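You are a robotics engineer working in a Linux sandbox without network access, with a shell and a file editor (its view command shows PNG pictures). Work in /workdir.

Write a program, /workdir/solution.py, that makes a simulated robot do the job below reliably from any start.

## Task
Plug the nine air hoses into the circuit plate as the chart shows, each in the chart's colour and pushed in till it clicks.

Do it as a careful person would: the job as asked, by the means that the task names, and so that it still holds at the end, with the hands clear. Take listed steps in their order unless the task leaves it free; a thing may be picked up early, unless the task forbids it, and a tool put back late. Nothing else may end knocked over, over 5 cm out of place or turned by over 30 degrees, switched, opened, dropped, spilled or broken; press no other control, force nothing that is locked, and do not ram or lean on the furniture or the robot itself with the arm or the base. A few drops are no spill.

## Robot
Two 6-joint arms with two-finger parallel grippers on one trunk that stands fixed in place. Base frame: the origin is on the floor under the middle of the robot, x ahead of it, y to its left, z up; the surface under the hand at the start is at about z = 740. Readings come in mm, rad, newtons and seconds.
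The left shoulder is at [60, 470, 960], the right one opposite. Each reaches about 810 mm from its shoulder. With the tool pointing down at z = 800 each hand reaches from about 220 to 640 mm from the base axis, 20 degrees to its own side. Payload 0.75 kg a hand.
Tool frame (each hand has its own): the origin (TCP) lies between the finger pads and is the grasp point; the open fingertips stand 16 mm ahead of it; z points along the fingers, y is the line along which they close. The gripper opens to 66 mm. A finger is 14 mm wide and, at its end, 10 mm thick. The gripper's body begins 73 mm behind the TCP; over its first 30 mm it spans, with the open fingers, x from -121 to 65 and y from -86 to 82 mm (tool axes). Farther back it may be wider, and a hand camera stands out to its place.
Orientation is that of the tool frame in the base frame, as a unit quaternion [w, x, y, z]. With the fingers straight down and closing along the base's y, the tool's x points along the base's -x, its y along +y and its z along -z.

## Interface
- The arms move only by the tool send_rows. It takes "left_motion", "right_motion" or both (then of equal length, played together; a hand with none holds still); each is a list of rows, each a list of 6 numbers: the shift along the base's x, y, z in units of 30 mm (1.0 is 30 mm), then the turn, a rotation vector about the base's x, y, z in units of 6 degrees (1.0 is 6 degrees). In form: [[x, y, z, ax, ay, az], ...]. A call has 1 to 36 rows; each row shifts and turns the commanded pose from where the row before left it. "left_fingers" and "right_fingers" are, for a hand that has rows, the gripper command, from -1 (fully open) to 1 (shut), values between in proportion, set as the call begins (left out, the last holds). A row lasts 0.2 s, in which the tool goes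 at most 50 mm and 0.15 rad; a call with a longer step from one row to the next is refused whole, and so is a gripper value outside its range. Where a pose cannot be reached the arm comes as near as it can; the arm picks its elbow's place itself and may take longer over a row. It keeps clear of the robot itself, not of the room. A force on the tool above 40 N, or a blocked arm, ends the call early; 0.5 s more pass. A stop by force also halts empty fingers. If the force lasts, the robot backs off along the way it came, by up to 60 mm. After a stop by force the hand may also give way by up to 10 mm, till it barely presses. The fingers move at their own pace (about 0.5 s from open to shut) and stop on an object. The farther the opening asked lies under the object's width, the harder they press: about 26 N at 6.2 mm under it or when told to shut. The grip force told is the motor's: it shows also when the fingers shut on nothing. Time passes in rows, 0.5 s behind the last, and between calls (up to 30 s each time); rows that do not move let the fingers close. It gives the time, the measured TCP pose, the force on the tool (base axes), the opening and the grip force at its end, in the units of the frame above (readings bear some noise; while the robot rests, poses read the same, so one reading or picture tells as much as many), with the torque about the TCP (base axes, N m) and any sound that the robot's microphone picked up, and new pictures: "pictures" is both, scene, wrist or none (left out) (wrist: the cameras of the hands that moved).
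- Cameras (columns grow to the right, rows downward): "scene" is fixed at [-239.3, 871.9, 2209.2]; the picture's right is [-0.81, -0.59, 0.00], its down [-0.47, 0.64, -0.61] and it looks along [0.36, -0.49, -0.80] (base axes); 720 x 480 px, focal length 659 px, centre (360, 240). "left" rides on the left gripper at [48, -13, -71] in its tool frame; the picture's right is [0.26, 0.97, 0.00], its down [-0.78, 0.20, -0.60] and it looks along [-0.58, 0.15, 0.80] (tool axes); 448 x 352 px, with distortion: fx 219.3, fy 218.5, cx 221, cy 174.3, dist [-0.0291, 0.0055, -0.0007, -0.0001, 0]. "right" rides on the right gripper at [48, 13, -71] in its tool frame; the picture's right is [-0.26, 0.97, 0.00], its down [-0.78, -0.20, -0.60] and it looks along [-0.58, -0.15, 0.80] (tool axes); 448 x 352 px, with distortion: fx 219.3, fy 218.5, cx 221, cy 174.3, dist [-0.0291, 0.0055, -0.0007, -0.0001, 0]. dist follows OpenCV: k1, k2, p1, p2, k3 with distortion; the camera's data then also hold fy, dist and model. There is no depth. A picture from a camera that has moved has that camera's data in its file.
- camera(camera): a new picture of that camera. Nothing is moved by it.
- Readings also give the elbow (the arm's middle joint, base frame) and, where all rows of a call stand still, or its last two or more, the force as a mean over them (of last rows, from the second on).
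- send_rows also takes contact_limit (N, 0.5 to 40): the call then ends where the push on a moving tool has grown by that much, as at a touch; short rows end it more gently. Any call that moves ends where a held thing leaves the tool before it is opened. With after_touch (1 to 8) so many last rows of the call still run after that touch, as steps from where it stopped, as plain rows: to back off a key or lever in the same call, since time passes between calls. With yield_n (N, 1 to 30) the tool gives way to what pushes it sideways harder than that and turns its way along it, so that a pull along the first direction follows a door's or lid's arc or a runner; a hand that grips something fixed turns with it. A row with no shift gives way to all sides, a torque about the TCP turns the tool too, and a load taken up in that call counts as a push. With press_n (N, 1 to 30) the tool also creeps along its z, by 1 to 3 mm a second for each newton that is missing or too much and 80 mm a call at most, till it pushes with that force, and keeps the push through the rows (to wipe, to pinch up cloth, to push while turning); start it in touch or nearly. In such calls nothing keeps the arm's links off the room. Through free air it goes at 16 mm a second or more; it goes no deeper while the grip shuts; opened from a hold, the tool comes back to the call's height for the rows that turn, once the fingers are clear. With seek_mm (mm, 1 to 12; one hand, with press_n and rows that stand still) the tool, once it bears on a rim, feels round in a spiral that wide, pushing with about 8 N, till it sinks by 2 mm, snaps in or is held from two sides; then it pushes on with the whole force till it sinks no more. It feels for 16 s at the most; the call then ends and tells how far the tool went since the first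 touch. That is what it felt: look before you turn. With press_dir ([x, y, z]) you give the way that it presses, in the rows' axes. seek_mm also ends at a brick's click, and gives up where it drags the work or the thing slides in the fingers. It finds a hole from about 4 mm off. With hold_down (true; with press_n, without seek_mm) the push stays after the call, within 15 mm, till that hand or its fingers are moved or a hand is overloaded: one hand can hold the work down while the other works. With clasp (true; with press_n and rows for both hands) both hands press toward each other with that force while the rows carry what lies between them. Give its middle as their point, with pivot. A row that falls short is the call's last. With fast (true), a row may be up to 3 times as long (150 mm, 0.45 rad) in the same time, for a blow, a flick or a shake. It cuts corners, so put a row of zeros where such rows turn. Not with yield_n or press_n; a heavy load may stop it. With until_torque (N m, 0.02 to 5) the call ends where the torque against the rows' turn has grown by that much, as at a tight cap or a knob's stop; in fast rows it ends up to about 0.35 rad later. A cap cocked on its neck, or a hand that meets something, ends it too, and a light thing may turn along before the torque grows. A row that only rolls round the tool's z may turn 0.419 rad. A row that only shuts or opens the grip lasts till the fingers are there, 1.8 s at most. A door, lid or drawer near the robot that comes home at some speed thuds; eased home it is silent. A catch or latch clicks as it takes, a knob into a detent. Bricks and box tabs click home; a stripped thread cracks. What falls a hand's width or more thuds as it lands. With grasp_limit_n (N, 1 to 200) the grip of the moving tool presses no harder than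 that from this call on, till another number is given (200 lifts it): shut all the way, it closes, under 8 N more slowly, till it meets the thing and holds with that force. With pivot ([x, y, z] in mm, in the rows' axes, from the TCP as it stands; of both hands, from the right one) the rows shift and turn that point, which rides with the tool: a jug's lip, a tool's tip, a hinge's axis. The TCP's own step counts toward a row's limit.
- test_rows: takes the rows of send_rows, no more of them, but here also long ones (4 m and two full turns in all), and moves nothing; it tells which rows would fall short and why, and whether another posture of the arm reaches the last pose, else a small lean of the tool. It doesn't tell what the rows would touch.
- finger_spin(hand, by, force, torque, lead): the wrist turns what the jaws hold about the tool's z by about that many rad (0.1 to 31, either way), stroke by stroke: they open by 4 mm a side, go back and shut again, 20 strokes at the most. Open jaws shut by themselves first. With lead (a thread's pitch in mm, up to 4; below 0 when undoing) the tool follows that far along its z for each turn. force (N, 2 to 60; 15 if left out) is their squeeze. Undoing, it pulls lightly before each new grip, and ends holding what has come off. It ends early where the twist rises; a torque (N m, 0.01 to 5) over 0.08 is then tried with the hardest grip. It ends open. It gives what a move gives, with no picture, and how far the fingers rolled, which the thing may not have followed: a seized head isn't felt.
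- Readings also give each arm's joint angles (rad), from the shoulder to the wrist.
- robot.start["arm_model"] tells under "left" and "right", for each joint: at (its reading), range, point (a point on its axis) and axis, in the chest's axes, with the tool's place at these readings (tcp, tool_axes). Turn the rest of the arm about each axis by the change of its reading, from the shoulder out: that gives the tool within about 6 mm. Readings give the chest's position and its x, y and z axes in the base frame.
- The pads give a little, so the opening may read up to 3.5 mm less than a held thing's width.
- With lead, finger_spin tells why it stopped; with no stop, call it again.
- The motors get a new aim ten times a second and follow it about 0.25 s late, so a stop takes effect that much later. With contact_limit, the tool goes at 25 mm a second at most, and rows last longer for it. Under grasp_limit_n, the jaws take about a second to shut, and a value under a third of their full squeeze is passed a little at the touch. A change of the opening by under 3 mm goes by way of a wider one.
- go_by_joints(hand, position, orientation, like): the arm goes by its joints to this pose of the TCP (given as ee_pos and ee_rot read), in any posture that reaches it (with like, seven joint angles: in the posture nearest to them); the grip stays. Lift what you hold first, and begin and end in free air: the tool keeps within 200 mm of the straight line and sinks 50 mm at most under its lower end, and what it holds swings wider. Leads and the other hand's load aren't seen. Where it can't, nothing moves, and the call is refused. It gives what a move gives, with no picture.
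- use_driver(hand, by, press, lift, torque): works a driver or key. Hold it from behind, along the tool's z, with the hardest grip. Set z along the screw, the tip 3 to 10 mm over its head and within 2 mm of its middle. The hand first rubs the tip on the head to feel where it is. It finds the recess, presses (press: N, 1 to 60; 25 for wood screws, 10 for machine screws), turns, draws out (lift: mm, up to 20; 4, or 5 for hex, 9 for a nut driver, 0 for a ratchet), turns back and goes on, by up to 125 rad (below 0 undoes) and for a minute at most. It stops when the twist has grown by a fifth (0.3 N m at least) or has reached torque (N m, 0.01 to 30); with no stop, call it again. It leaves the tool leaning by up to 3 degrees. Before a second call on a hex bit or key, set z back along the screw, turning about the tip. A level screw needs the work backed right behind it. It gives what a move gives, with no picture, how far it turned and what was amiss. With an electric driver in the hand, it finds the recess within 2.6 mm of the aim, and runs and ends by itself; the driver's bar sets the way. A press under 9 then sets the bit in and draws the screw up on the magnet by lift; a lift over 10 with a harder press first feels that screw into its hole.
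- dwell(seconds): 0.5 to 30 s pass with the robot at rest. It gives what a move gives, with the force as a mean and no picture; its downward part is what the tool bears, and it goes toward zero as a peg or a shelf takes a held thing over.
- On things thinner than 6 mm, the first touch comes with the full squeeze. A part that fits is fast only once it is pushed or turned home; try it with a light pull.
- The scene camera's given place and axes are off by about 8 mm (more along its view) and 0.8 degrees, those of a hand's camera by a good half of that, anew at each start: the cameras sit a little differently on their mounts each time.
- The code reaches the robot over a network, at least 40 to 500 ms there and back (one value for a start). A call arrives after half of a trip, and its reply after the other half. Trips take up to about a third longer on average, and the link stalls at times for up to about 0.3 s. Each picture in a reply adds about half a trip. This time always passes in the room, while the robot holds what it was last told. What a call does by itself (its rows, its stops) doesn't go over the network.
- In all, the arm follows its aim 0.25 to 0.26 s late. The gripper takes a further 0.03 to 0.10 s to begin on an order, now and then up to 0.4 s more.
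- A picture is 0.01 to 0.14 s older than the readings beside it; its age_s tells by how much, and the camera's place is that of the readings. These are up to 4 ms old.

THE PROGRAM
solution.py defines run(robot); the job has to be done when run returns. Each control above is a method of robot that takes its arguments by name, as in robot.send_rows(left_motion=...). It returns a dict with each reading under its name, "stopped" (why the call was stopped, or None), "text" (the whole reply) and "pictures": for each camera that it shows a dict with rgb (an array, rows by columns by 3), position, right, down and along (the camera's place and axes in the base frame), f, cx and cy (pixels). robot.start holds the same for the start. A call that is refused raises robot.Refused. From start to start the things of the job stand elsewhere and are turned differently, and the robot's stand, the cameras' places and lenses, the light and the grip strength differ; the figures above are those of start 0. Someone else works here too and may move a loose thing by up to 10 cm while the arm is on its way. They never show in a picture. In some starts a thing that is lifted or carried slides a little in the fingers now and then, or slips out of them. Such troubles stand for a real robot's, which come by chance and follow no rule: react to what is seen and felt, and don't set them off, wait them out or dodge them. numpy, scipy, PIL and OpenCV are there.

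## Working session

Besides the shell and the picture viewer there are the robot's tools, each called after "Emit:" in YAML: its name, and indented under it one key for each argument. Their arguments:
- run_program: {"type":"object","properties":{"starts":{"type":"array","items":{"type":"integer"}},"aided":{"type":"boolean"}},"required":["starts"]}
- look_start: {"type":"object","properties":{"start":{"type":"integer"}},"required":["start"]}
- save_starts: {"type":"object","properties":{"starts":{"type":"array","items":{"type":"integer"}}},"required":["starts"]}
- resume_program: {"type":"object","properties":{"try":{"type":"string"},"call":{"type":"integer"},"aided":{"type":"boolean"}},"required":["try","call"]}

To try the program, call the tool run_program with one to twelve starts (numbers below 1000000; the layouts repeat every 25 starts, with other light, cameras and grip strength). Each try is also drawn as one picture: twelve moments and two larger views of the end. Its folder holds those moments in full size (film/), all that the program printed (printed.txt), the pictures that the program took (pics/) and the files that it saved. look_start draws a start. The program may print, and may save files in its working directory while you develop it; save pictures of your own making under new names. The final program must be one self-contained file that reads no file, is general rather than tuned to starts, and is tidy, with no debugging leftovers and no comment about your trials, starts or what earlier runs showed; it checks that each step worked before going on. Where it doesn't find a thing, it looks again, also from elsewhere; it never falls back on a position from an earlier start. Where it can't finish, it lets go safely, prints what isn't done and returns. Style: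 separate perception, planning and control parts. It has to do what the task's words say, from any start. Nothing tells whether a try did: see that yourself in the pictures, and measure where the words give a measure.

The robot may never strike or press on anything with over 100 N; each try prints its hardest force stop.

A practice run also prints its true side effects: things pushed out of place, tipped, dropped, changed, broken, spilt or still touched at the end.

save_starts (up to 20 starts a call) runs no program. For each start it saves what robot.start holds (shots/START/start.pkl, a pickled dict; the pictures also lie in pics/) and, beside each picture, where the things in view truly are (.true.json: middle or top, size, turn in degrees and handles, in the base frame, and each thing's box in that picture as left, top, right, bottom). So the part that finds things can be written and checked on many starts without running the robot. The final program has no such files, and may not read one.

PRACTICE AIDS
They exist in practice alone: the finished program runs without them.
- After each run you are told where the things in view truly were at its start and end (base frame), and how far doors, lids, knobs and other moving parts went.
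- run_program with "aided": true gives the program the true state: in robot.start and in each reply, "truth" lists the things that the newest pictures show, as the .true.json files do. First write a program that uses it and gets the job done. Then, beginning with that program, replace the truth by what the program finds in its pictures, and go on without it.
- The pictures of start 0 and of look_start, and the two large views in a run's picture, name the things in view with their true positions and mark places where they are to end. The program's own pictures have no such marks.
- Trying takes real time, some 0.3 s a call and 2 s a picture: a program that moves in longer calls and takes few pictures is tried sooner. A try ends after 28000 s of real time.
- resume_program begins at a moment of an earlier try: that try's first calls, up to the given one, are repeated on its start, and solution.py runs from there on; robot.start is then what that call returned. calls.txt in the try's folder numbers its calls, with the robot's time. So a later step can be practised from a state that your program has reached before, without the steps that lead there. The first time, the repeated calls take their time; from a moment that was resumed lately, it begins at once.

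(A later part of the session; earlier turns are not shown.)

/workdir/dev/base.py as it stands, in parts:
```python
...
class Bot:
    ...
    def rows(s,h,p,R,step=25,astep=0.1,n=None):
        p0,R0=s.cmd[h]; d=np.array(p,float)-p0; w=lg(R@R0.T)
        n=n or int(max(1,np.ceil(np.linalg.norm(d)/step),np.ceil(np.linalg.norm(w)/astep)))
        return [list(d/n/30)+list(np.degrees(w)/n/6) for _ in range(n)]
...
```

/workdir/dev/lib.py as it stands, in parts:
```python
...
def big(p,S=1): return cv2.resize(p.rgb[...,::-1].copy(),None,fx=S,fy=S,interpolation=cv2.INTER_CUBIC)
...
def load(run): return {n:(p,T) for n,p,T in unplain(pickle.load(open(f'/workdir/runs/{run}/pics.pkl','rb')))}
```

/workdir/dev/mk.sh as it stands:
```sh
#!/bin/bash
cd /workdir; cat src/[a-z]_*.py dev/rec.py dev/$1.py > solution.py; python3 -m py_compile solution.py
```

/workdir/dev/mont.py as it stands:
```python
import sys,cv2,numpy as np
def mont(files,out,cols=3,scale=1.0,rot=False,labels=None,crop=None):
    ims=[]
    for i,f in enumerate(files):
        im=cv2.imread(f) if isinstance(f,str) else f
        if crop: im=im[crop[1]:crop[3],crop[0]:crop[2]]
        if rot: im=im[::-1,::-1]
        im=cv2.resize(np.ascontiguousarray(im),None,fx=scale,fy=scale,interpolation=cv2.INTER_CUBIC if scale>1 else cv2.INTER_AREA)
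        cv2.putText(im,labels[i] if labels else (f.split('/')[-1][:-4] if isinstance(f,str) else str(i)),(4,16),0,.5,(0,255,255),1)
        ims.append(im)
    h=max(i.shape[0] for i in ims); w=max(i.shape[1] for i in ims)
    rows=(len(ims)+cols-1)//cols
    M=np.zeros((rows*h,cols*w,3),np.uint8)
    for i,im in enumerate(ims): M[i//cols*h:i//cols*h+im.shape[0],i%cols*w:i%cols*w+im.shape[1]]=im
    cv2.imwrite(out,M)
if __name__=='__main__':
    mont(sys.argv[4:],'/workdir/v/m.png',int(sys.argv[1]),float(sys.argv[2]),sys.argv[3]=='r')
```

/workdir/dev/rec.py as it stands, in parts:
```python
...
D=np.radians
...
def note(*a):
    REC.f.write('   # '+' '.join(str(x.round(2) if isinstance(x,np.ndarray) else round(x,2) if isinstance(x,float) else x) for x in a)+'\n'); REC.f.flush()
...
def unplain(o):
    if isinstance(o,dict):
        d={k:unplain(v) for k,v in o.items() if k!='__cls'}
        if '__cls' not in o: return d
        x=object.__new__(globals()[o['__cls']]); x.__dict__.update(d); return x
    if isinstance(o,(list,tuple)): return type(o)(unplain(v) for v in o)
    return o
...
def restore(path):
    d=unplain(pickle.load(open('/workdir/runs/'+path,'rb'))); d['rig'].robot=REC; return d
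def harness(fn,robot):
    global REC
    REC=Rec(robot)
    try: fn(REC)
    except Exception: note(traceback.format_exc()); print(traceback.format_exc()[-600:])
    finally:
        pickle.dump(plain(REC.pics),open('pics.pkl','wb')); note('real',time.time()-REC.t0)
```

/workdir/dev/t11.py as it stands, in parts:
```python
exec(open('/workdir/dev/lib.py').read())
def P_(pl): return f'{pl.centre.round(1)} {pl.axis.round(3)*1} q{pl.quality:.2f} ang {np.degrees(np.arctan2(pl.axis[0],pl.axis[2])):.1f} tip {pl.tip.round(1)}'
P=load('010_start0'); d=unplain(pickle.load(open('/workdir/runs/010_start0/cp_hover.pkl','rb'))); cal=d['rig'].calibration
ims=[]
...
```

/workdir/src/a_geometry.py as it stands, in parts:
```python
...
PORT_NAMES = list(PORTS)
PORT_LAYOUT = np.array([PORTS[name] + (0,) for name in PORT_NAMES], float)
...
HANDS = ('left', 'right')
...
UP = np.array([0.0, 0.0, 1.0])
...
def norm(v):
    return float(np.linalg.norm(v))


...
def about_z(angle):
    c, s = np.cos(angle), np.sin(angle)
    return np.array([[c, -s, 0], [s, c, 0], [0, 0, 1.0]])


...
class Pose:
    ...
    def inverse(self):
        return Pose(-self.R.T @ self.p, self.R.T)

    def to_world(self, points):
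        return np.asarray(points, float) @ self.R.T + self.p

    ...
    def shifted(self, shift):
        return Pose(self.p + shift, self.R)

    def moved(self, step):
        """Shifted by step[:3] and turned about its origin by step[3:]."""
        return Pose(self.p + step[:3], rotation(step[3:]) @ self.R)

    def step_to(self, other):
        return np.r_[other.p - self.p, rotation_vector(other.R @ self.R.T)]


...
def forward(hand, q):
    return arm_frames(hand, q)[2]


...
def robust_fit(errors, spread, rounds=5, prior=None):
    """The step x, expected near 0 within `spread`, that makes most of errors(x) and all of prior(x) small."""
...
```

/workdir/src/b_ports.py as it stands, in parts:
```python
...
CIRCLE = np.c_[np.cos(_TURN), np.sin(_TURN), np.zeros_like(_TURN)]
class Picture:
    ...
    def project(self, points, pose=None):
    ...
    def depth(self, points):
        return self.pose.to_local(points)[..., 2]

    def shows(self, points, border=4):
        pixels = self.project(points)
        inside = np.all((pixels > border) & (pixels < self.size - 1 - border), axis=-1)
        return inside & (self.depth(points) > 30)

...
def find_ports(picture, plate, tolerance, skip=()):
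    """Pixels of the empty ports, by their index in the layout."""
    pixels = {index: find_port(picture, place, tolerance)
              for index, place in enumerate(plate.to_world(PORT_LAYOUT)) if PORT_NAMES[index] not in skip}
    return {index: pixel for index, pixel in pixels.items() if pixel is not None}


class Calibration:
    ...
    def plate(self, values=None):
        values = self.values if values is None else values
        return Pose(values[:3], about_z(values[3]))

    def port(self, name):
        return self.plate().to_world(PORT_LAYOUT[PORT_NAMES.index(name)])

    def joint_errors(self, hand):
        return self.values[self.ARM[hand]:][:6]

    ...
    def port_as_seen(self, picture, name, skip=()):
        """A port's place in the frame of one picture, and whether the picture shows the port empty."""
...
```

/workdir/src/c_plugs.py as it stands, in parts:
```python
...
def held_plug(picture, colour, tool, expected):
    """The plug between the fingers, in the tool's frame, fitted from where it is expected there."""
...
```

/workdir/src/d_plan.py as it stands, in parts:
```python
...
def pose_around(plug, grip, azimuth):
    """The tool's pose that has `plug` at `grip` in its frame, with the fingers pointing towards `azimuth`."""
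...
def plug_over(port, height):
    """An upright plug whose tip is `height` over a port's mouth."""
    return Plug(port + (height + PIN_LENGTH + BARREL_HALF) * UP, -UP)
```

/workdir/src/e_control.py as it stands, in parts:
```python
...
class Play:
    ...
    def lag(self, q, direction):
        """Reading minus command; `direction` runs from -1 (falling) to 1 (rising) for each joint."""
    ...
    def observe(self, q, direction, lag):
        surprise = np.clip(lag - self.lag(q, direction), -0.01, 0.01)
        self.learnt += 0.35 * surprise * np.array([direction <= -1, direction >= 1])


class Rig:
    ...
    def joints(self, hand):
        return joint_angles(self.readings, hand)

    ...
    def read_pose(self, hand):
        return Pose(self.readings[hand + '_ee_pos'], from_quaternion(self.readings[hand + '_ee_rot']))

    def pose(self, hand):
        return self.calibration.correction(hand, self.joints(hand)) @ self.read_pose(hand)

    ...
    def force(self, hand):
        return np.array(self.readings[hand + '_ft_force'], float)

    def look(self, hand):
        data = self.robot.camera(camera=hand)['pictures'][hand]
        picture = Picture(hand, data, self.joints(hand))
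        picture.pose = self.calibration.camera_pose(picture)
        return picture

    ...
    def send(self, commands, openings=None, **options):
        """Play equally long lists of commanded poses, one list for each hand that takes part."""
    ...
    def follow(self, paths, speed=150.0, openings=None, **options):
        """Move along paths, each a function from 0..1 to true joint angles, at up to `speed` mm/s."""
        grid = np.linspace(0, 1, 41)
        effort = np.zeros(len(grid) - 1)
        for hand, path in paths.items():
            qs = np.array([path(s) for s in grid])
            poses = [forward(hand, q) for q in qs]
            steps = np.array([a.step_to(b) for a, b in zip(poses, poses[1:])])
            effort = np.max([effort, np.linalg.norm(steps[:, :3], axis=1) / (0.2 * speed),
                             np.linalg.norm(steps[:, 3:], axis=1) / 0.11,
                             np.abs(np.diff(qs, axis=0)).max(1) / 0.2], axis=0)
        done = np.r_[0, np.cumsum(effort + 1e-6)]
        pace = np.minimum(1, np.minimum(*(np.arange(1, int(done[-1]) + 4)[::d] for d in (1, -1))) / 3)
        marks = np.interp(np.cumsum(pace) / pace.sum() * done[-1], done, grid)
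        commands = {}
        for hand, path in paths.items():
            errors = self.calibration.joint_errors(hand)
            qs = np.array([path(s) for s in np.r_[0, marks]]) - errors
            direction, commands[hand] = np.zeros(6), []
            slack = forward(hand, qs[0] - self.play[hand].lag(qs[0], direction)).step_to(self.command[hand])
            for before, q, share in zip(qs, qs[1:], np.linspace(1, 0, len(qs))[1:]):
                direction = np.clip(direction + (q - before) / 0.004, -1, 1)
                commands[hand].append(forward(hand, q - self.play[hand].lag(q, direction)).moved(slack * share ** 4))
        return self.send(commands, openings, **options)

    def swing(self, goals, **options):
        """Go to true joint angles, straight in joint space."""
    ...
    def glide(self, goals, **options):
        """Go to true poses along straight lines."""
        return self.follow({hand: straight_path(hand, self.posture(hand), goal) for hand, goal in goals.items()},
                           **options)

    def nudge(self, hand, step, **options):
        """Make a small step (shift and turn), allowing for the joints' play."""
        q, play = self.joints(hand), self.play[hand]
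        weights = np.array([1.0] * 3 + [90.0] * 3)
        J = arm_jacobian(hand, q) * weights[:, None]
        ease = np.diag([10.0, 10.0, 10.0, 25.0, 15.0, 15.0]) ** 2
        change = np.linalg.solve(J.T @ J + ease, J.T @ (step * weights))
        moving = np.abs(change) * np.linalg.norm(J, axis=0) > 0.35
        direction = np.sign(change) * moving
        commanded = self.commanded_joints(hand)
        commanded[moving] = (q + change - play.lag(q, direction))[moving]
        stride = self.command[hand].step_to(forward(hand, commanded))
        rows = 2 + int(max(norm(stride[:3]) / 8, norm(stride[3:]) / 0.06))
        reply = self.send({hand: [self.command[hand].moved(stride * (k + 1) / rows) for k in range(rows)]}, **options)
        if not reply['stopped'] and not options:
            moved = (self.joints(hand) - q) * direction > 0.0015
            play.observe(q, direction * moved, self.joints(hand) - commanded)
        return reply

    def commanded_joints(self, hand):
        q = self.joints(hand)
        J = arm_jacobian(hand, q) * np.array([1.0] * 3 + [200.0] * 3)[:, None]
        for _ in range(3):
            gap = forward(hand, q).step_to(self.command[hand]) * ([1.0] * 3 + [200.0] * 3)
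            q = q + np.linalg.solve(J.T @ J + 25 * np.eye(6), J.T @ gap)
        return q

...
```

View /workdir/v/m.png

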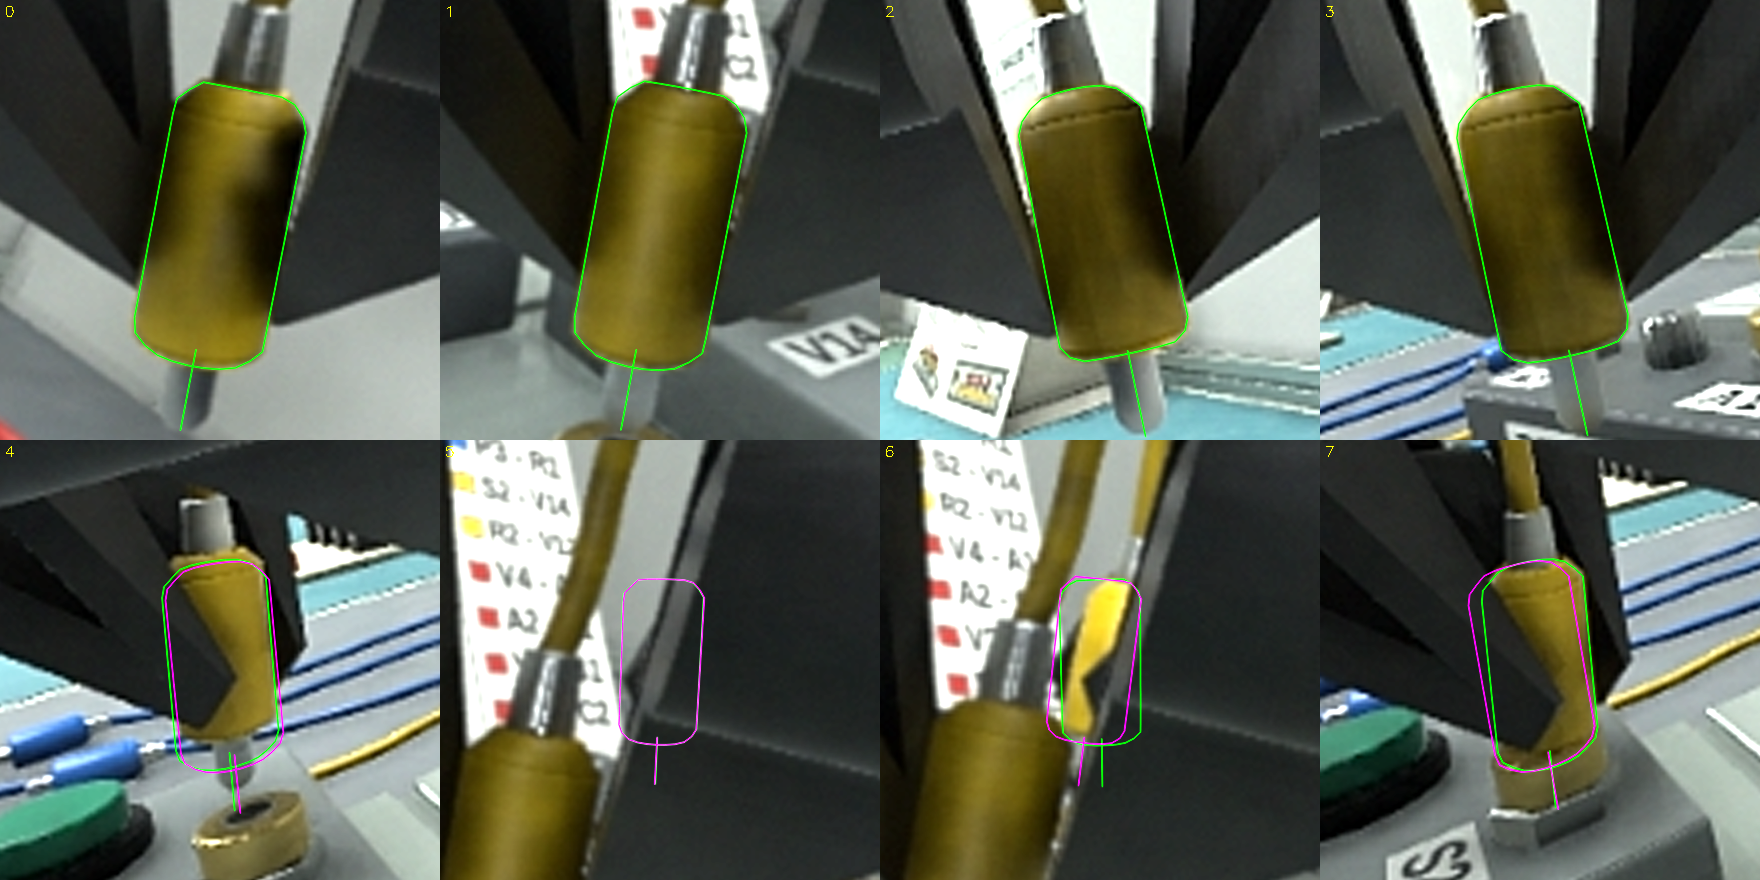

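```bash
cd /workdir; export OMP_NUM_THREADS=1 OPENBLAS_NUM_THREADS=1; cat > dev/t12.py <<'E'
exec(open('/workdir/dev/lib.py').read())
P=load('010_start0'); d=unplain(pickle.load(open('/workdir/runs/010_start0/cp_hover.pkl','rb'))); cal=d['rig'].calibration
ims=[]
for n in (67,72,77,78,85,92,96,98,115,118):
    p=P[n][0]; f=find_ports(p,cal.plate(),4)
    print(n,p.hand,' '.join(f"{PORT_NAMES[i]}({p.depth(cal.port(PORT_NAMES[i])):.0f}):{(uv-p.project(cal.port(PORT_NAMES[i]))).round(1)}" for i,uv in f.items()))
    if n in(72,77,78,115):
        S=2; im=big(p,S); g=lambda X: np.round(((np.clip(p.project(X),-999,999)+.5)*S-.5)*8).astype(np.int32)
        for name in PORT_NAMES:
            if p.shows(cal.port(name)): cv2.polylines(im,[g(cal.port(name)+8*CIRCLE),g(cal.port(name)+3.2*CIRCLE)],True,(0,255,0) if PORT_NAMES.index(name) in f else (0,0,255),1,cv2.LINE_AA,3)
        ims.append(im[:420])
mont(ims,'v/m.png',2,1,True)
E
python3 dev/t12.py
```

```text
67 left V1(201):[ 0.3 -0.1] V12(256):[-0.6  0.2] P1(125):[1.4 0.2] P2(155):[ 0.8 -0.1] P3(185):[1.9 0.2] S2(92):[-0.1 -0.1] A2(139):[0.5 0.1] A1(188):[0.3 0.1]
72 left V1(202):[-3.7 -2.4] P1(126):[-6.  -4.1] P2(156):[-4.7 -3.1] P3(185):[-3.2 -2.6] S2(94):[-6.6 -4.8] A2(141):[-3.4 -2.4]
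77 left P1(127):[-3.5 -2.6] P2(156):[-3.3 -2.4] S2(94):[-4.8 -3.7] A2(141):[-2.4 -2.2]
78 right V14(94):[0.5 1.5] V4(76):[1.  1.4] S1(106):[-0.7  2.4] S2(131):[-0.3  1.7] A1(169):[0.3 0.9] C2(173):[0.4 0.6]
85 left P1(124):[-2.5 -1.6] S1(60):[-3.1 -2.7] A2(134):[-1.1 -1.3]
92 right V14(95):[-0.1  0.1] V4(77):[ 0.3 -0.4] S1(107):[-0.1  0.7] A1(170):[0.1 0.1]
96 right V14(86):[-1.   1.2] V4(68):[0.  0.1] A1(161):[-0.9  0.4]
98 right V14(86):[-0.5 -1. ] V4(68):[ 0.5 -2.5] S1(98):[-1.6  0.4]
115 left P1(180):[-2.2 -2.5] P2(210):[-1.9 -2. ] S1(116):[-3. -4.] A2(190):[-1.7 -2.2]
118 right V1(83):[ 0.9 -0.2] V4(126):[ 0.7 -0.2] V2(86):[ 0.5 -0.6] P1(80):[1.7 0.2]
```

View /workdir/v/m.png

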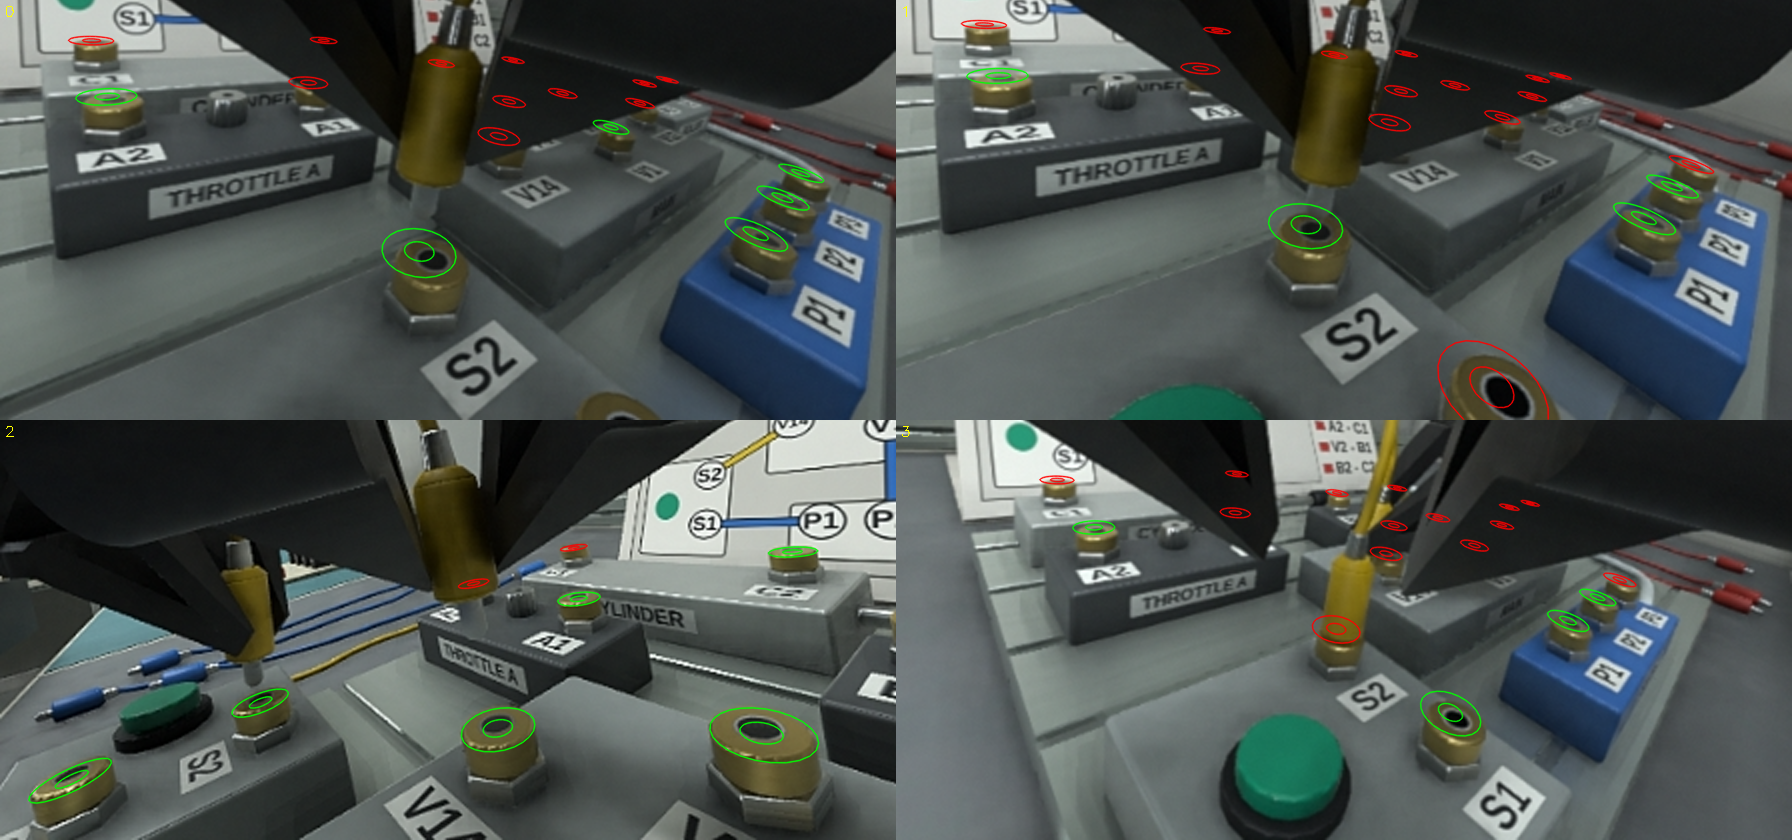

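```bash
cd /workdir; cat > dev/x3.py <<'E'
def go(robot):
    d=restore('010_start0/cp_hover.pkl'); rig=d['rig']; grips=d['grips']
    rig.glide({h:rig.pose(h).shifted(UP*(35 if h=='left' else 60)) for h in HANDS},speed=60)
    out=[]
    for h in ('left','right'):
        base=rig.commanded_joints(h)
        for j,amp in ((0,3),(1,7),(2,5),(3,6),(4,6),(5,8))[:6 if h=='left' else 3]:
            for k in (-3,3,2,1,0,-1,-2,-3,-2,-1,0,1,2,3,0):
                q=base.copy(); q[j]+=k*amp*1e-3*(1 if j!=1 else 1)
                tgt=forward(h,q); st=rig.command[h].step_to(tgt); n=2+int(norm(st[:3])/8)
                rig.send({h:[rig.command[h].moved(st*(i+1)/n) for i in range(n)]})
                if k==0 and out and out[-1][2]==3: continue
                rig.look(h); out.append((h,j,k,q,rig.joints(h),REC.n,rig.force(h)))
    pickle.dump(out,open('hyst.pkl','wb'))
def run(robot): harness(go,robot)
E
dev/mk.sh x3
```

```text
(no output)
```

Emit:
resume_program:
  try: "010_start0"
  call: 66

```text
start 0: the program ran to its end; ended at 288 s after 262 calls; force stops 0; side effects: air yellow2 a is still touched; air yellow2 b is still touched; picture: runs/011_start0/film.png
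truly, at the start (base frame, mm): air hose middle [443.0, 358.0, 743.0]; hose plug middle [298.0, 351.0, 747.0], turned -87.0 degrees; hose plug middle [588.0, 365.0, 747.0], turned -87.0 degrees; air hose middle [397.0, 312.0, 743.0]; hose plug middle [252.0, 307.0, 747.0], turned -88.0 degrees; hose plug middle [542.0, 316.0, 747.0], turned -88.0 degrees; air hose middle [457.0, 256.0, 743.0]; hose plug middle [315.0, 284.0, 747.0], turned -101.0 degrees; hose plug middle [600.0, 228.0, 747.0], turned -101.0 degrees; air hose middle [395.0, 214.0, 743.0]; hose plug middle [275.0, 211.0, 747.0], turned -89.0 degrees; hose plug middle [515.0, 217.0, 747.0], turned -89.0 degrees; air hose middle [395.0, 175.0, 743.0]; hose plug middle [274.0, 176.0, 747.0], turned -90.0 degrees; hose plug middle [515.0, 175.0, 747.0], turned -90.0 degrees; air hose middle [363.0, -332.0, 743.0]
truly, at the end (base frame, mm): air hose middle [443.0, 358.0, 743.0]; hose plug middle [298.0, 351.0, 747.0], turned -87.0 degrees; hose plug middle [588.0, 365.0, 747.0], turned -87.0 degrees; air hose middle [397.0, 312.0, 743.0]; hose plug middle [252.0, 307.0, 747.0], turned -88.0 degrees; hose plug middle [542.0, 316.0, 747.0], turned -88.0 degrees; air hose middle [457.0, 256.0, 743.0]; hose plug middle [315.0, 284.0, 747.0], turned -101.0 degrees; hose plug middle [600.0, 228.0, 747.0], turned -101.0 degrees; air hose middle [395.0, 214.0, 743.0]; hose plug middle [275.0, 211.0, 747.0], turned -89.0 degrees; hose plug middle [515.0, 217.0, 747.0], turned -89.0 degrees; air hose middle [363.0, 38.0, 955.0]; hose plug middle [346.0, 54.0, 877.0], turned 159.0 degrees; hose plug middle [375.0, -6.0, 904.0], turned -163.0 degrees; air hose middle [363.0, -332.0, 743.0]
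```

```bash
cd /workdir; export OMP_NUM_THREADS=1 OPENBLAS_NUM_THREADS=1; cat > dev/t13.py <<'E'
exec(open('/workdir/dev/lib.py').read())
P=load('011_start0'); d=unplain(pickle.load(open('/workdir/runs/010_start0/cp_hover.pkl','rb'))); cal=d['rig'].calibration
out=pickle.load(open('/workdir/runs/011_start0/hyst.pkl','rb'))
import itertools
for (h,j),g in itertools.groupby(out,key=lambda o:o[:2]):
    g=list(g); rows=[]
    for _,_,k,q,read,n,F in g:
        p=P[n][0]; f=find_ports(p,cal.plate(),5)
        places=cal.plate().to_world(PORT_LAYOUT[list(f)]); seen=np.array(list(f.values()))
        q0=read+cal.joint_errors(h); rel=forward(h,q0).inverse()@p.pose
        x=robust_fit(lambda x:(p.project(places,forward(h,q0+x)@rel)-seen).ravel()/.3,[.005,.002,.002,.003,.003,.003] if j<3 else [.003,.002,.002]+[.02 if i==j else .002 for i in (3,4,5)],4)
        rows.append((q[j],read[j],x,len(f),read-q))
    c0=rows[0][0]
    print(h,j); 
    print(' cmd ',' '.join(f'{(r[0]-c0)*1e3:5.0f}' for r in rows))
    print(' read',' '.join(f'{(r[1]-c0)*1e3:5.0f}' for r in rows))
    print(' x_j ',' '.join(f'{r[2][j]*1e3:5.1f}' for r in rows))
    if j: print(' x_0 ',' '.join(f'{r[2][0]*1e3:5.1f}' for r in rows))
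    print(' n   ',' '.join(f'{r[3]:5d}' for r in rows))
E
python3 dev/t13.py
```

```text
left 0
 cmd      0    18    15    12     9     6     3     0     3     6     9    12    15    18
 read     3    14    15    15    12    10     5     3     3     3     5     8    12    15
 x_j   -1.3  -0.8  -1.4  -1.2  -1.1  -0.8  -1.2  -1.5  -1.3  -1.0  -1.1  -1.0  -1.4  -1.6
 n       10    10    11    10    10    10    11    10    11    10    10    10    11    10
left 1
 cmd      0    42    35    28    21    14     7     0     7    14    21    28    35    42
 read    32    48    48    48    48    45    38    29    29    29    29    34    41    48
 x_j   -0.1   0.3  -0.1  -0.0  -0.2   0.5   0.7   0.0   0.6   0.6   0.2   0.6   0.5  -0.7
 x_0   -0.7  -0.3  -1.0  -0.5  -0.8  -0.8  -0.4  -1.2  -1.3  -1.2  -0.5  -0.3  -0.9  -0.6
 n       11    10    10    10    10    11    10    11    12    10    11    11    10    11
left 2
 cmd      0    30    25    20    15    10     5     0     5    10    15    20    25    30
 read    16    33    33    33    26    21    14     9     9     9    16    23    26    31
 x_j    0.9  -0.1   0.7   1.3   0.6   0.8   0.3   0.7   0.7   0.4   0.6   0.3   0.2   0.3
 x_0   -1.3  -0.5  -0.4  -1.1  -1.2  -1.3  -0.4  -1.6  -0.6  -0.6  -0.8  -1.1  -0.6  -1.5
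 n       10    11    11    11    11    11    11    10    11    11    11    10    10    10
left 3
 cmd      0    36    30    24    18    12     6     0     6    12    18    24    30    36
 read    55    60    60    60    36    39    39    39    39    48    53    34    34    36
 x_j    1.7  -0.5   0.1  -0.5  -0.7  -0.5  -0.2  -0.6  -0.6  -1.6  -0.1  -0.2  -0.1  -0.1
 x_0   -0.8  -0.7  -0.6  -1.0  -1.0  -0.8  -1.1  -1.0  -1.0  -1.6  -0.9  -0.4  -0.3  -0.7
 n       10    10    10    10    10    11    11    10    11    10    10    10    10    10
left 4
 cmd      0    36    30    24    18    12     6     0     6    12    18    24    30    36
 read    11    36    34    32    29    24    20    15    10    15    20    25    31    38
 x_j   -1.5  -1.2   0.8  -2.7  -1.2  -2.4  -2.1  -0.7  -1.7  -1.2  -1.3  -1.9  -1.4  -1.9
 x_0   -2.6  -0.5  -1.3  -0.8  -1.3  -1.3  -1.1  -2.4  -2.6  -1.3  -0.7  -0.4  -0.1  -0.3
 n       12    10    11    12    10    10    10    12    11    11    10    11    11    12
left 5
 cmd      0    48    40    32    24    16     8     0     8    16    24    32    40    48
 read    24    55    55    50    48    43    38    33    33    36    40    40    31    33
 x_j   -0.6  -1.4  -0.5  -0.5  -0.6  -1.0  -0.8  -0.7  -0.8  -0.7  -0.7   2.3  -0.7  -1.2
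 x_0   -0.9  -0.8  -0.6  -1.4  -1.1  -1.1  -1.4  -1.3  -1.5  -1.2  -0.8  -1.5  -1.3  -1.4
 n       11    11    11    10    10    11    12    11    11    11    11    11    11    10
right 0
 cmd      0    18    15    12     9     6     3     0     3     6     9    12    15    18
 read     2    16    16    16     9     9     4     4     4     4     4     9    13    16
 x_j    0.1  -0.2   0.4   0.5   0.2  -0.0   0.5   0.5   0.2   0.2  -0.3   0.4  -0.1   0.4
 n        4     4     4     4     4     4     4     4     4     4     4     4     4     4
right 1
 cmd      0    42    35    28    21    14     7     0     7    14    21    28    35    42
 read    34    51    51    51    51    50    43    34    32    32    32    38    43    50
 x_j    0.5  -0.0   0.1   0.7   0.1   0.2   0.1   1.0   0.3   0.1   0.5   0.0   0.9  -0.0
 x_0   -0.1   0.4   0.5   0.6   0.3   0.5   0.6   0.6   0.5   0.2   0.3   0.2   0.1  -0.0
 n        4     4     4     4     4     4     4     4     4     4     4     4     4     4
right 2
 cmd      0    30    25    20    15    10     5     0     5    10    15    20    25    30
 read    13    30    30    30    30    23    16    13    13    13    14    20    26    28
 x_j    1.1   0.6   0.8   0.7   0.8   0.9   1.2   0.8   1.1   0.8   0.3   0.5   0.4   1.2
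 x_0    0.6  -0.1   0.5  -0.0   0.5   0.5   0.3  -0.1   0.2   0.2  -0.0   0.1   0.2   1.5
 n        4     4     4     4     4     4     4     4     4     4     4     4     4     4
```

```bash
cd /workdir; export OMP_NUM_THREADS=1 OPENBLAS_NUM_THREADS=1; cat > dev/t14.py <<'E'
exec(open('/workdir/dev/lib.py').read())
P=load('010_start0'); d=unplain(pickle.load(open('/workdir/runs/010_start0/cp_hover.pkl','rb'))); cal=d['rig'].calibration
print(cal.joint_errors('left')*1e3,cal.joint_errors('right')*1e3)
for n in (67,72,77,85,90,99,112,115,78,92,96,98,118):
    p=P[n][0]; h=p.hand; f=find_ports(p,cal.plate(),5)
    if len(f)<2: continue
    places=cal.plate().to_world(PORT_LAYOUT[list(f)]); seen=np.array(list(f.values()))
    x=robust_fit(lambda x:(p.project(places,p.pose.moved(x))-seen).ravel()/.3,[3]*3+[.02]*3,6)
    T=forward(h,p.joints); rel=T.inverse()@p.reported
    print(n,h,np.round(p.joints,3).tolist(),len(f),x[:3],x[3:]*1e3,'rel',rel.p)
E
python3 dev/t14.py; grep -n "^6[6-9] \|^7[0-9] " runs/010_start0/calls.txt | cut -c1-200
```

```text
[  5.35   6.42  -9.3   -0.7  -10.14  47.75] [-5.77  2.94 -2.85 -4.93  6.71 29.44]
67 left [0.962, 0.389, 2.068, -0.168, -0.054, 0.134] 8 [0.21 0.45 0.43] [-0.24  2.91 -3.65] rel [ 47.84 -12.86 -70.97]
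72 left [0.962, 0.398, 2.047, -0.169, 0.003, 0.133] 6 [3.13 1.48 0.86] [-2.44  1.24  0.45] rel [ 48.15 -12.63 -71.05]
77 left [0.967, 0.408, 2.056, -0.195, -0.021, 0.168] 4 [2.15 1.24 0.8 ] [-1.39 -0.19 -0.66] rel [ 48.18 -12.21 -70.71]
85 left [0.958, 0.445, 2.058, -0.288, -0.07, 0.232] 3 [ 0.54 -0.12 -0.26] [-3.37 -4.82  4.13] rel [ 48.3  -12.38 -70.64]
90 left [0.956, 0.452, 2.059, -0.236, -0.091, 0.178] 3 [ 0.36  0.47 -0.01] [-0.36 -2.15  1.9 ] rel [ 47.95 -12.88 -70.84]
99 left [0.956, 0.454, 2.058, -0.236, -0.093, 0.176] 3 [ 0.38  0.46 -0.29] [-2.3  -3.46  1.5 ] rel [ 47.97 -12.96 -71.01]
112 left [0.956, 0.456, 2.058, -0.236, -0.094, 0.176] 3 [0.12 0.36 0.12] [-1.15 -2.83  1.3 ] rel [ 47.5  -12.6  -70.69]
115 left [0.96, 0.239, 2.232, -0.532, -0.028, 0.473] 4 [1.8  0.57 1.68] [0.99 0.6  1.11] rel [ 48.54 -12.58 -70.85]
78 right [0.909, 0.529, 1.902, 2.398, 0.262, -2.592] 6 [-0.17 -0.22 -0.07] [-4.91 -0.1   1.13] rel [ 47.79  13.52 -71.3 ]
92 right [0.909, 0.531, 1.904, 2.398, 0.264, -2.592] 4 [-0.23  0.09  0.39] [-4.3  -0.77 -0.63] rel [ 48.25  13.35 -71.12]
96 right [0.897, 0.583, 1.918, 2.587, 0.401, -2.784] 3 [-0.59 -0.5   0.18] [-5.37 -3.76  5.28] rel [ 47.65  13.36 -70.96]
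98 right [0.895, 0.597, 1.918, 2.601, 0.421, -2.789] 3 [-0.4  -0.27  1.39] [-8.66  1.1   0.  ] rel [ 48.65  13.24 -70.83]
118 right [0.855, 0.476, 2.155, 2.651, 0.529, -2.882] 4 [ 0.26  0.13 -0.07] [-2.4  -2.78 -1.13] rel [ 48.42  13.46 -71.45]
66:66 128.5 s send_rows
67:67 128.6 s camera
68:68 129.9 s send_rows
69:69 131.1 s send_rows
70:70 132.1 s send_rows
71:71 133.1 s send_rows
72:72 133.2 s camera
73:73 135.0 s send_rows
74:74 136.2 s send_rows
75:75 137.1 s send_rows
76:76 138.1 s send_rows
77:77 138.2 s camera
78:78 138.3 s camera
79:79 139.6 s send_rows
```

```bash
cd /workdir; export OMP_NUM_THREADS=1 OPENBLAS_NUM_THREADS=1; cat > dev/t13.py <<'E'
exec(open('/workdir/dev/lib.py').read())
P=load('011_start0'); d=unplain(pickle.load(open('/workdir/runs/010_start0/cp_hover.pkl','rb'))); cal=d['rig'].calibration
out=pickle.load(open('/workdir/runs/011_start0/hyst.pkl','rb'))
for h,j,k,q,read,n,F in out:
    if h!='left' or j not in (4,) and k not in(-3,3): continue
    p=P[n][0]; f=find_ports(p,cal.plate(),5)
    places=cal.plate().to_world(PORT_LAYOUT[list(f)]); seen=np.array(list(f.values()))
    x=robust_fit(lambda x:(p.project(places,p.pose.moved(x))-seen).ravel()/.3,[3]*3+[.02]*3,6)
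    print(j,k,np.round(read,3).tolist(),x[:3],(x[3:]*1e3).round(0),F)
E
python3 dev/t13.py
```

```text
0 -3 [0.958, 0.302, 2.046, 0.171, 0.037, -0.201] [ 1.22  1.49 -0.69] [-2.  0. -4.] [ 1.1 -3.  -3.3]
0 3 [0.969, 0.302, 2.046, 0.155, 0.042, -0.183] [ 0.92  1.14 -0.36] [-3.  0. -3.] [-0.5 -0.8 -4.1]
0 -3 [0.958, 0.3, 2.044, 0.171, 0.037, -0.197] [1.21 1.28 0.01] [-2.  2. -2.] [ 1.5 -3.1 -4.4]
0 3 [0.97, 0.297, 2.044, 0.152, 0.037, -0.176] [ 1.17  1.22 -0.59] [-2. -0. -2.] [ 1.4 -2.4 -1.7]
1 -3 [0.967, 0.284, 2.044, 0.152, 0.04, -0.176] [ 1.03  1.4  -0.36] [-4.  1. -3.] [-0.6 -1.  -5.1]
1 3 [0.965, 0.3, 2.044, 0.173, 0.033, -0.197] [ 0.96  1.2  -0.47] [-4.  1. -4.] [-2.   2.1  0.6]
1 -3 [0.965, 0.281, 2.042, 0.204, 0.04, -0.229] [ 0.96  1.23 -0.46] [-4.  0. -2.] [ 3.2 -5.  -3.2]
1 3 [0.963, 0.3, 2.044, 0.328, 0.035, -0.36] [ 0.53  0.66 -0.23] [-4. -2. -1.] [-1.2  0.4  1.4]
2 -3 [0.963, 0.3, 2.039, 0.246, 0.035, -0.274] [ 1.19  1.86 -0.99] [-4.  1. -4.] [-0.6  0.9 -3.7]
2 3 [0.963, 0.3, 2.056, 0.262, 0.031, -0.293] [ 0.63  0.62 -0.53] [-2.  0. -1.] [ 2.3 -4.  -3.2]
2 -3 [0.963, 0.298, 2.032, 0.192, 0.042, -0.222] [ 0.93  1.36 -0.66] [-2. -0. -2.] [-0.6  0.  -2.6]
2 3 [0.963, 0.295, 2.054, 0.262, 0.035, -0.291] [ 1.26  1.43 -0.54] [-3.  0. -3.] [ 3.3 -4.3 -1.2]
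3 -3 [0.962, 0.295, 2.049, 0.248, 0.04, -0.29] [ 0.57  0.59 -0.32] [-3.  1.  0.] [-1.8  0.4 -3. ]
3 3 [0.962, 0.295, 2.047, 0.253, 0.04, -0.272] [ 0.83  1.12 -0.38] [-3.  0. -3.] [-1.1  0.3 -2.5]
3 -3 [0.962, 0.293, 2.046, 0.232, 0.04, -0.272] [ 1.07  1.12 -0.7 ] [-3.  0. -3.] [ 0.5  0.5 -1.4]
3 3 [0.962, 0.293, 2.044, 0.229, 0.037, -0.243] [ 0.78  1.01 -0.67] [-3.  0. -2.] [-1.5  0.2 -2.2]
4 -3 [0.965, 0.293, 2.044, 0.183, 0.024, -0.213] [ 1.9   2.22 -0.7 ] [-3.  0. -4.] [ 1.5 -1.3 -0.6]
4 3 [0.962, 0.293, 2.044, 0.157, 0.049, -0.187] [ 0.91  0.94 -0.23] [-2.  0. -3.] [ 0.4 -2.  -2.2]
4 2 [0.962, 0.291, 2.044, 0.176, 0.047, -0.202] [1.16 0.81 0.17] [-0.  3. -1.] [ 3.1 -1.8 -1.1]
4 1 [0.962, 0.291, 2.044, 0.168, 0.045, -0.197] [ 1.03  1.06 -0.38] [-3. -0. -3.] [ 0.2  0.1 -0.9]
4 0 [0.963, 0.291, 2.044, 0.155, 0.042, -0.183] [ 0.98  1.45 -0.52] [-3. -1. -3.] [ 0.9 -0.3 -0.5]
4 -1 [0.963, 0.291, 2.044, 0.155, 0.037, -0.183] [ 1.34  1.17 -0.49] [-3.  0. -3.] [ 0.2  0.7 -0.8]
4 -2 [0.963, 0.291, 2.044, 0.161, 0.033, -0.188] [ 1.28  1.54 -0.8 ] [-4.  1. -4.] [-0.9  1.  -1.1]
4 -3 [0.965, 0.291, 2.042, 0.159, 0.028, -0.187] [ 1.41  1.95 -0.74] [-2.  1. -2.] [-1.8  3.4  0.3]
4 -2 [0.965, 0.291, 2.042, 0.168, 0.023, -0.195] [ 1.54  2.18 -0.96] [-3. -0. -3.] [ 1.3 -0.9  0.7]
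4 -1 [0.963, 0.291, 2.042, 0.169, 0.028, -0.197] [ 1.43  1.81 -0.56] [-4.  1. -4.] [ 0.   0.6 -0.4]
4 0 [0.963, 0.291, 2.042, 0.168, 0.033, -0.194] [ 0.91  1.28 -0.58] [-3.  0. -3.] [ 0.  -0.4 -1.9]
4 1 [0.962, 0.291, 2.042, 0.157, 0.038, -0.185] [ 0.7   1.14 -0.47] [-4. -0. -3.] [ 0.3 -0.6 -2.5]
4 2 [0.962, 0.291, 2.042, 0.141, 0.044, -0.168] [ 0.87  0.53 -0.24] [-1.  2. -3.] [ 0.  -0.8 -1.8]
4 3 [0.962, 0.291, 2.042, 0.185, 0.051, -0.218] [0.84 0.55 0.2 ] [-2. -2. -3.] [ 0.5 -1.  -1.3]
5 -3 [0.963, 0.291, 2.042, 0.194, 0.037, -0.239] [ 0.8   1.14 -0.58] [-3. -0. -2.] [ 0.3 -1.6 -1.5]
5 3 [0.963, 0.291, 2.042, 0.201, 0.037, -0.208] [ 0.93  0.94 -0.8 ] [-2. -1. -3.] [ 1.1 -1.7 -1.4]
5 -3 [0.963, 0.29, 2.042, 0.185, 0.037, -0.23] [ 1.08  1.26 -0.65] [-3. -0. -2.] [ 0.6 -1.1 -1. ]
5 3 [0.963, 0.29, 2.044, 0.223, 0.035, -0.23] [ 1.4   1.43 -0.86] [-3.  0. -4.] [ 0.7 -1.6  0.7]
```

```bash
cd /workdir; python3 - <<'E'
s=open('/workdir/src/e_control.py').read()
s=s.replace("""        commanded[moving] = (q + change - play.lag(q, direction))[moving]
""","""        slack = np.clip((q - commanded - play.lag(q, direction)) * direction, 0, None)
        commanded += moving * change + 0.85 * direction * slack
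""")
s=s.replace("""        commands = {}
        for hand, path in paths.items():""","""        commands, directions = {}, {}
        for hand, path in paths.items():""")
s=s.replace("""        return self.send(commands, openings, **options)

    def swing""","""            directions[hand] = direction
        reply = self.send(commands, openings, **options)
        if not reply['stopped']:
            for hand, direction in directions.items():
                self.play[hand].observe(self.joints(hand), direction, self.joints(hand) - self.commanded_joints(hand))
        return reply

    def swing""")
open('/workdir/src/e_control.py','w').write(s)
E
cat > dev/x4.py <<'E'
E6=np.array([1,1,1,57,57,57])
def P(pl): return f'{pl.centre.round(1)} {pl.axis.round(3)*1} q{pl.quality:.2f} ang {np.degrees(np.arctan2(pl.axis[0],pl.axis[2])):.1f} tip {pl.tip.round(1)}'
def go(robot):
    d=restore('010_start0/cp_hover.pkl'); rig=d['rig']; grips=d['grips']; colour='yellow'
    ports={'left':'S2','right':'V14'}; AZ={'left':D(-80),'right':D(65)}
    for h in HANDS:
        pic=rig.look(h)
        for _ in range(2): grips[h]=held_plug(pic,colour,rig.pose(h),grips[h])
    rig.glide({h:pose_around(plug_over(rig.calibration.port(ports[h]),35),grips[h],AZ[h]) for h in HANDS},speed=60)
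    for h in HANDS:
      port=rig.calibration.port(ports[h]); f=about_z(AZ[h])[:,0]; l=about_z(AZ[h])[:,1]; B=np.array([f,l,UP])
      def tip(): return B@(rig.pose(h).to_world(grips[h].tip)-port)
      for mode,off in [('p',(0,0)),('p',(1.5,0)),('p',(0,1.5)),('p',(-2,0)),('p',(0,-2.5)),('p',(2.5,0)),('s',(2.5,0)),('s',(0,3)),('s',(-3,-2))]:
        note('=====',h,mode,off,rig.joints(h))
        aim=lambda z: pose_around(plug_over(port+off[0]*f+off[1]*l,z),grips[h],AZ[h])
        rig.glide({h:aim(12)},speed=50)
        pic=rig.look(h); grips[h]=held_plug(pic,colour,rig.pose(h),grips[h]); port,ok=rig.calibration.port_as_seen(pic,ports[h]); note('held',P(grips[h]),'port',ok,port-rig.calibration.port(ports[h]),'tip',tip())
        for z in (8,5,2.5):
            rig.nudge(h,rig.pose(h).step_to(aim(z))); note(z,'tip',tip())
        if mode=='p':
            for z in (-1,-4,-5):
                st=rig.pose(h).step_to(aim(z)); st[:2]=0; st[3:]=0
                rig.nudge(h,st,fast=False); note(z,'tip',tip())
        else:
            o=rig.send({h:[rig.command[h]]*3},press_n=5,seek_mm=5,press_dir=[0,0,-1]); note('tip',tip(),o['text'][:400]); rig.command[h]=rig.read_pose(h)
        rig.look(h)
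        rig.glide({h:rig.pose(h).shifted(UP*30)},speed=40); note('up',tip())
        if tip()[2]<8: return
def run(robot): harness(go,robot)
E
dev/mk.sh x4
```

```text
(no output)
```

Emit:
resume_program:
  try: "010_start0"
  call: 66

```text
start 0: the program ran to its end; ended at 372 s after 171 calls; force stops 0; side effects: air yellow2 a is still touched; air yellow2 b is still touched; picture: runs/012_start0/film.png
truly, at the start (base frame, mm): air hose middle [443.0, 358.0, 743.0]; hose plug middle [298.0, 351.0, 747.0], turned -87.0 degrees; hose plug middle [588.0, 365.0, 747.0], turned -87.0 degrees; air hose middle [397.0, 312.0, 743.0]; hose plug middle [252.0, 307.0, 747.0], turned -88.0 degrees; hose plug middle [542.0, 316.0, 747.0], turned -88.0 degrees; air hose middle [457.0, 256.0, 743.0]; hose plug middle [315.0, 284.0, 747.0], turned -101.0 degrees; hose plug middle [600.0, 228.0, 747.0], turned -101.0 degrees; air hose middle [395.0, 214.0, 743.0]; hose plug middle [275.0, 211.0, 747.0], turned -89.0 degrees; hose plug middle [515.0, 217.0, 747.0], turned -89.0 degrees; air hose middle [395.0, 175.0, 743.0]; hose plug middle [274.0, 176.0, 747.0], turned -90.0 degrees; hose plug middle [515.0, 175.0, 747.0], turned -90.0 degrees; air hose middle [363.0, -332.0, 743.0]
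truly, at the end (base frame, mm): air hose middle [443.0, 358.0, 743.0]; hose plug middle [298.0, 351.0, 747.0], turned -87.0 degrees; hose plug middle [588.0, 365.0, 747.0], turned -87.0 degrees; air hose middle [397.0, 312.0, 743.0]; hose plug middle [252.0, 307.0, 747.0], turned -88.0 degrees; hose plug middle [542.0, 316.0, 747.0], turned -88.0 degrees; air hose middle [457.0, 256.0, 743.0]; hose plug middle [315.0, 284.0, 747.0], turned -101.0 degrees; hose plug middle [600.0, 228.0, 747.0], turned -101.0 degrees; air hose middle [395.0, 214.0, 743.0]; hose plug middle [515.0, 217.0, 747.0], turned -89.0 degrees; air hose middle [346.0, 15.0, 904.0]; hose plug middle [341.0, 60.0, 847.0], turned 132.0 degrees; hose plug middle [364.0, -13.0, 831.0], turned -174.0 degrees; air hose middle [363.0, -332.0, 743.0]; hose plug middle [243.0, -336.0, 747.0], turned -88.0 degrees
```

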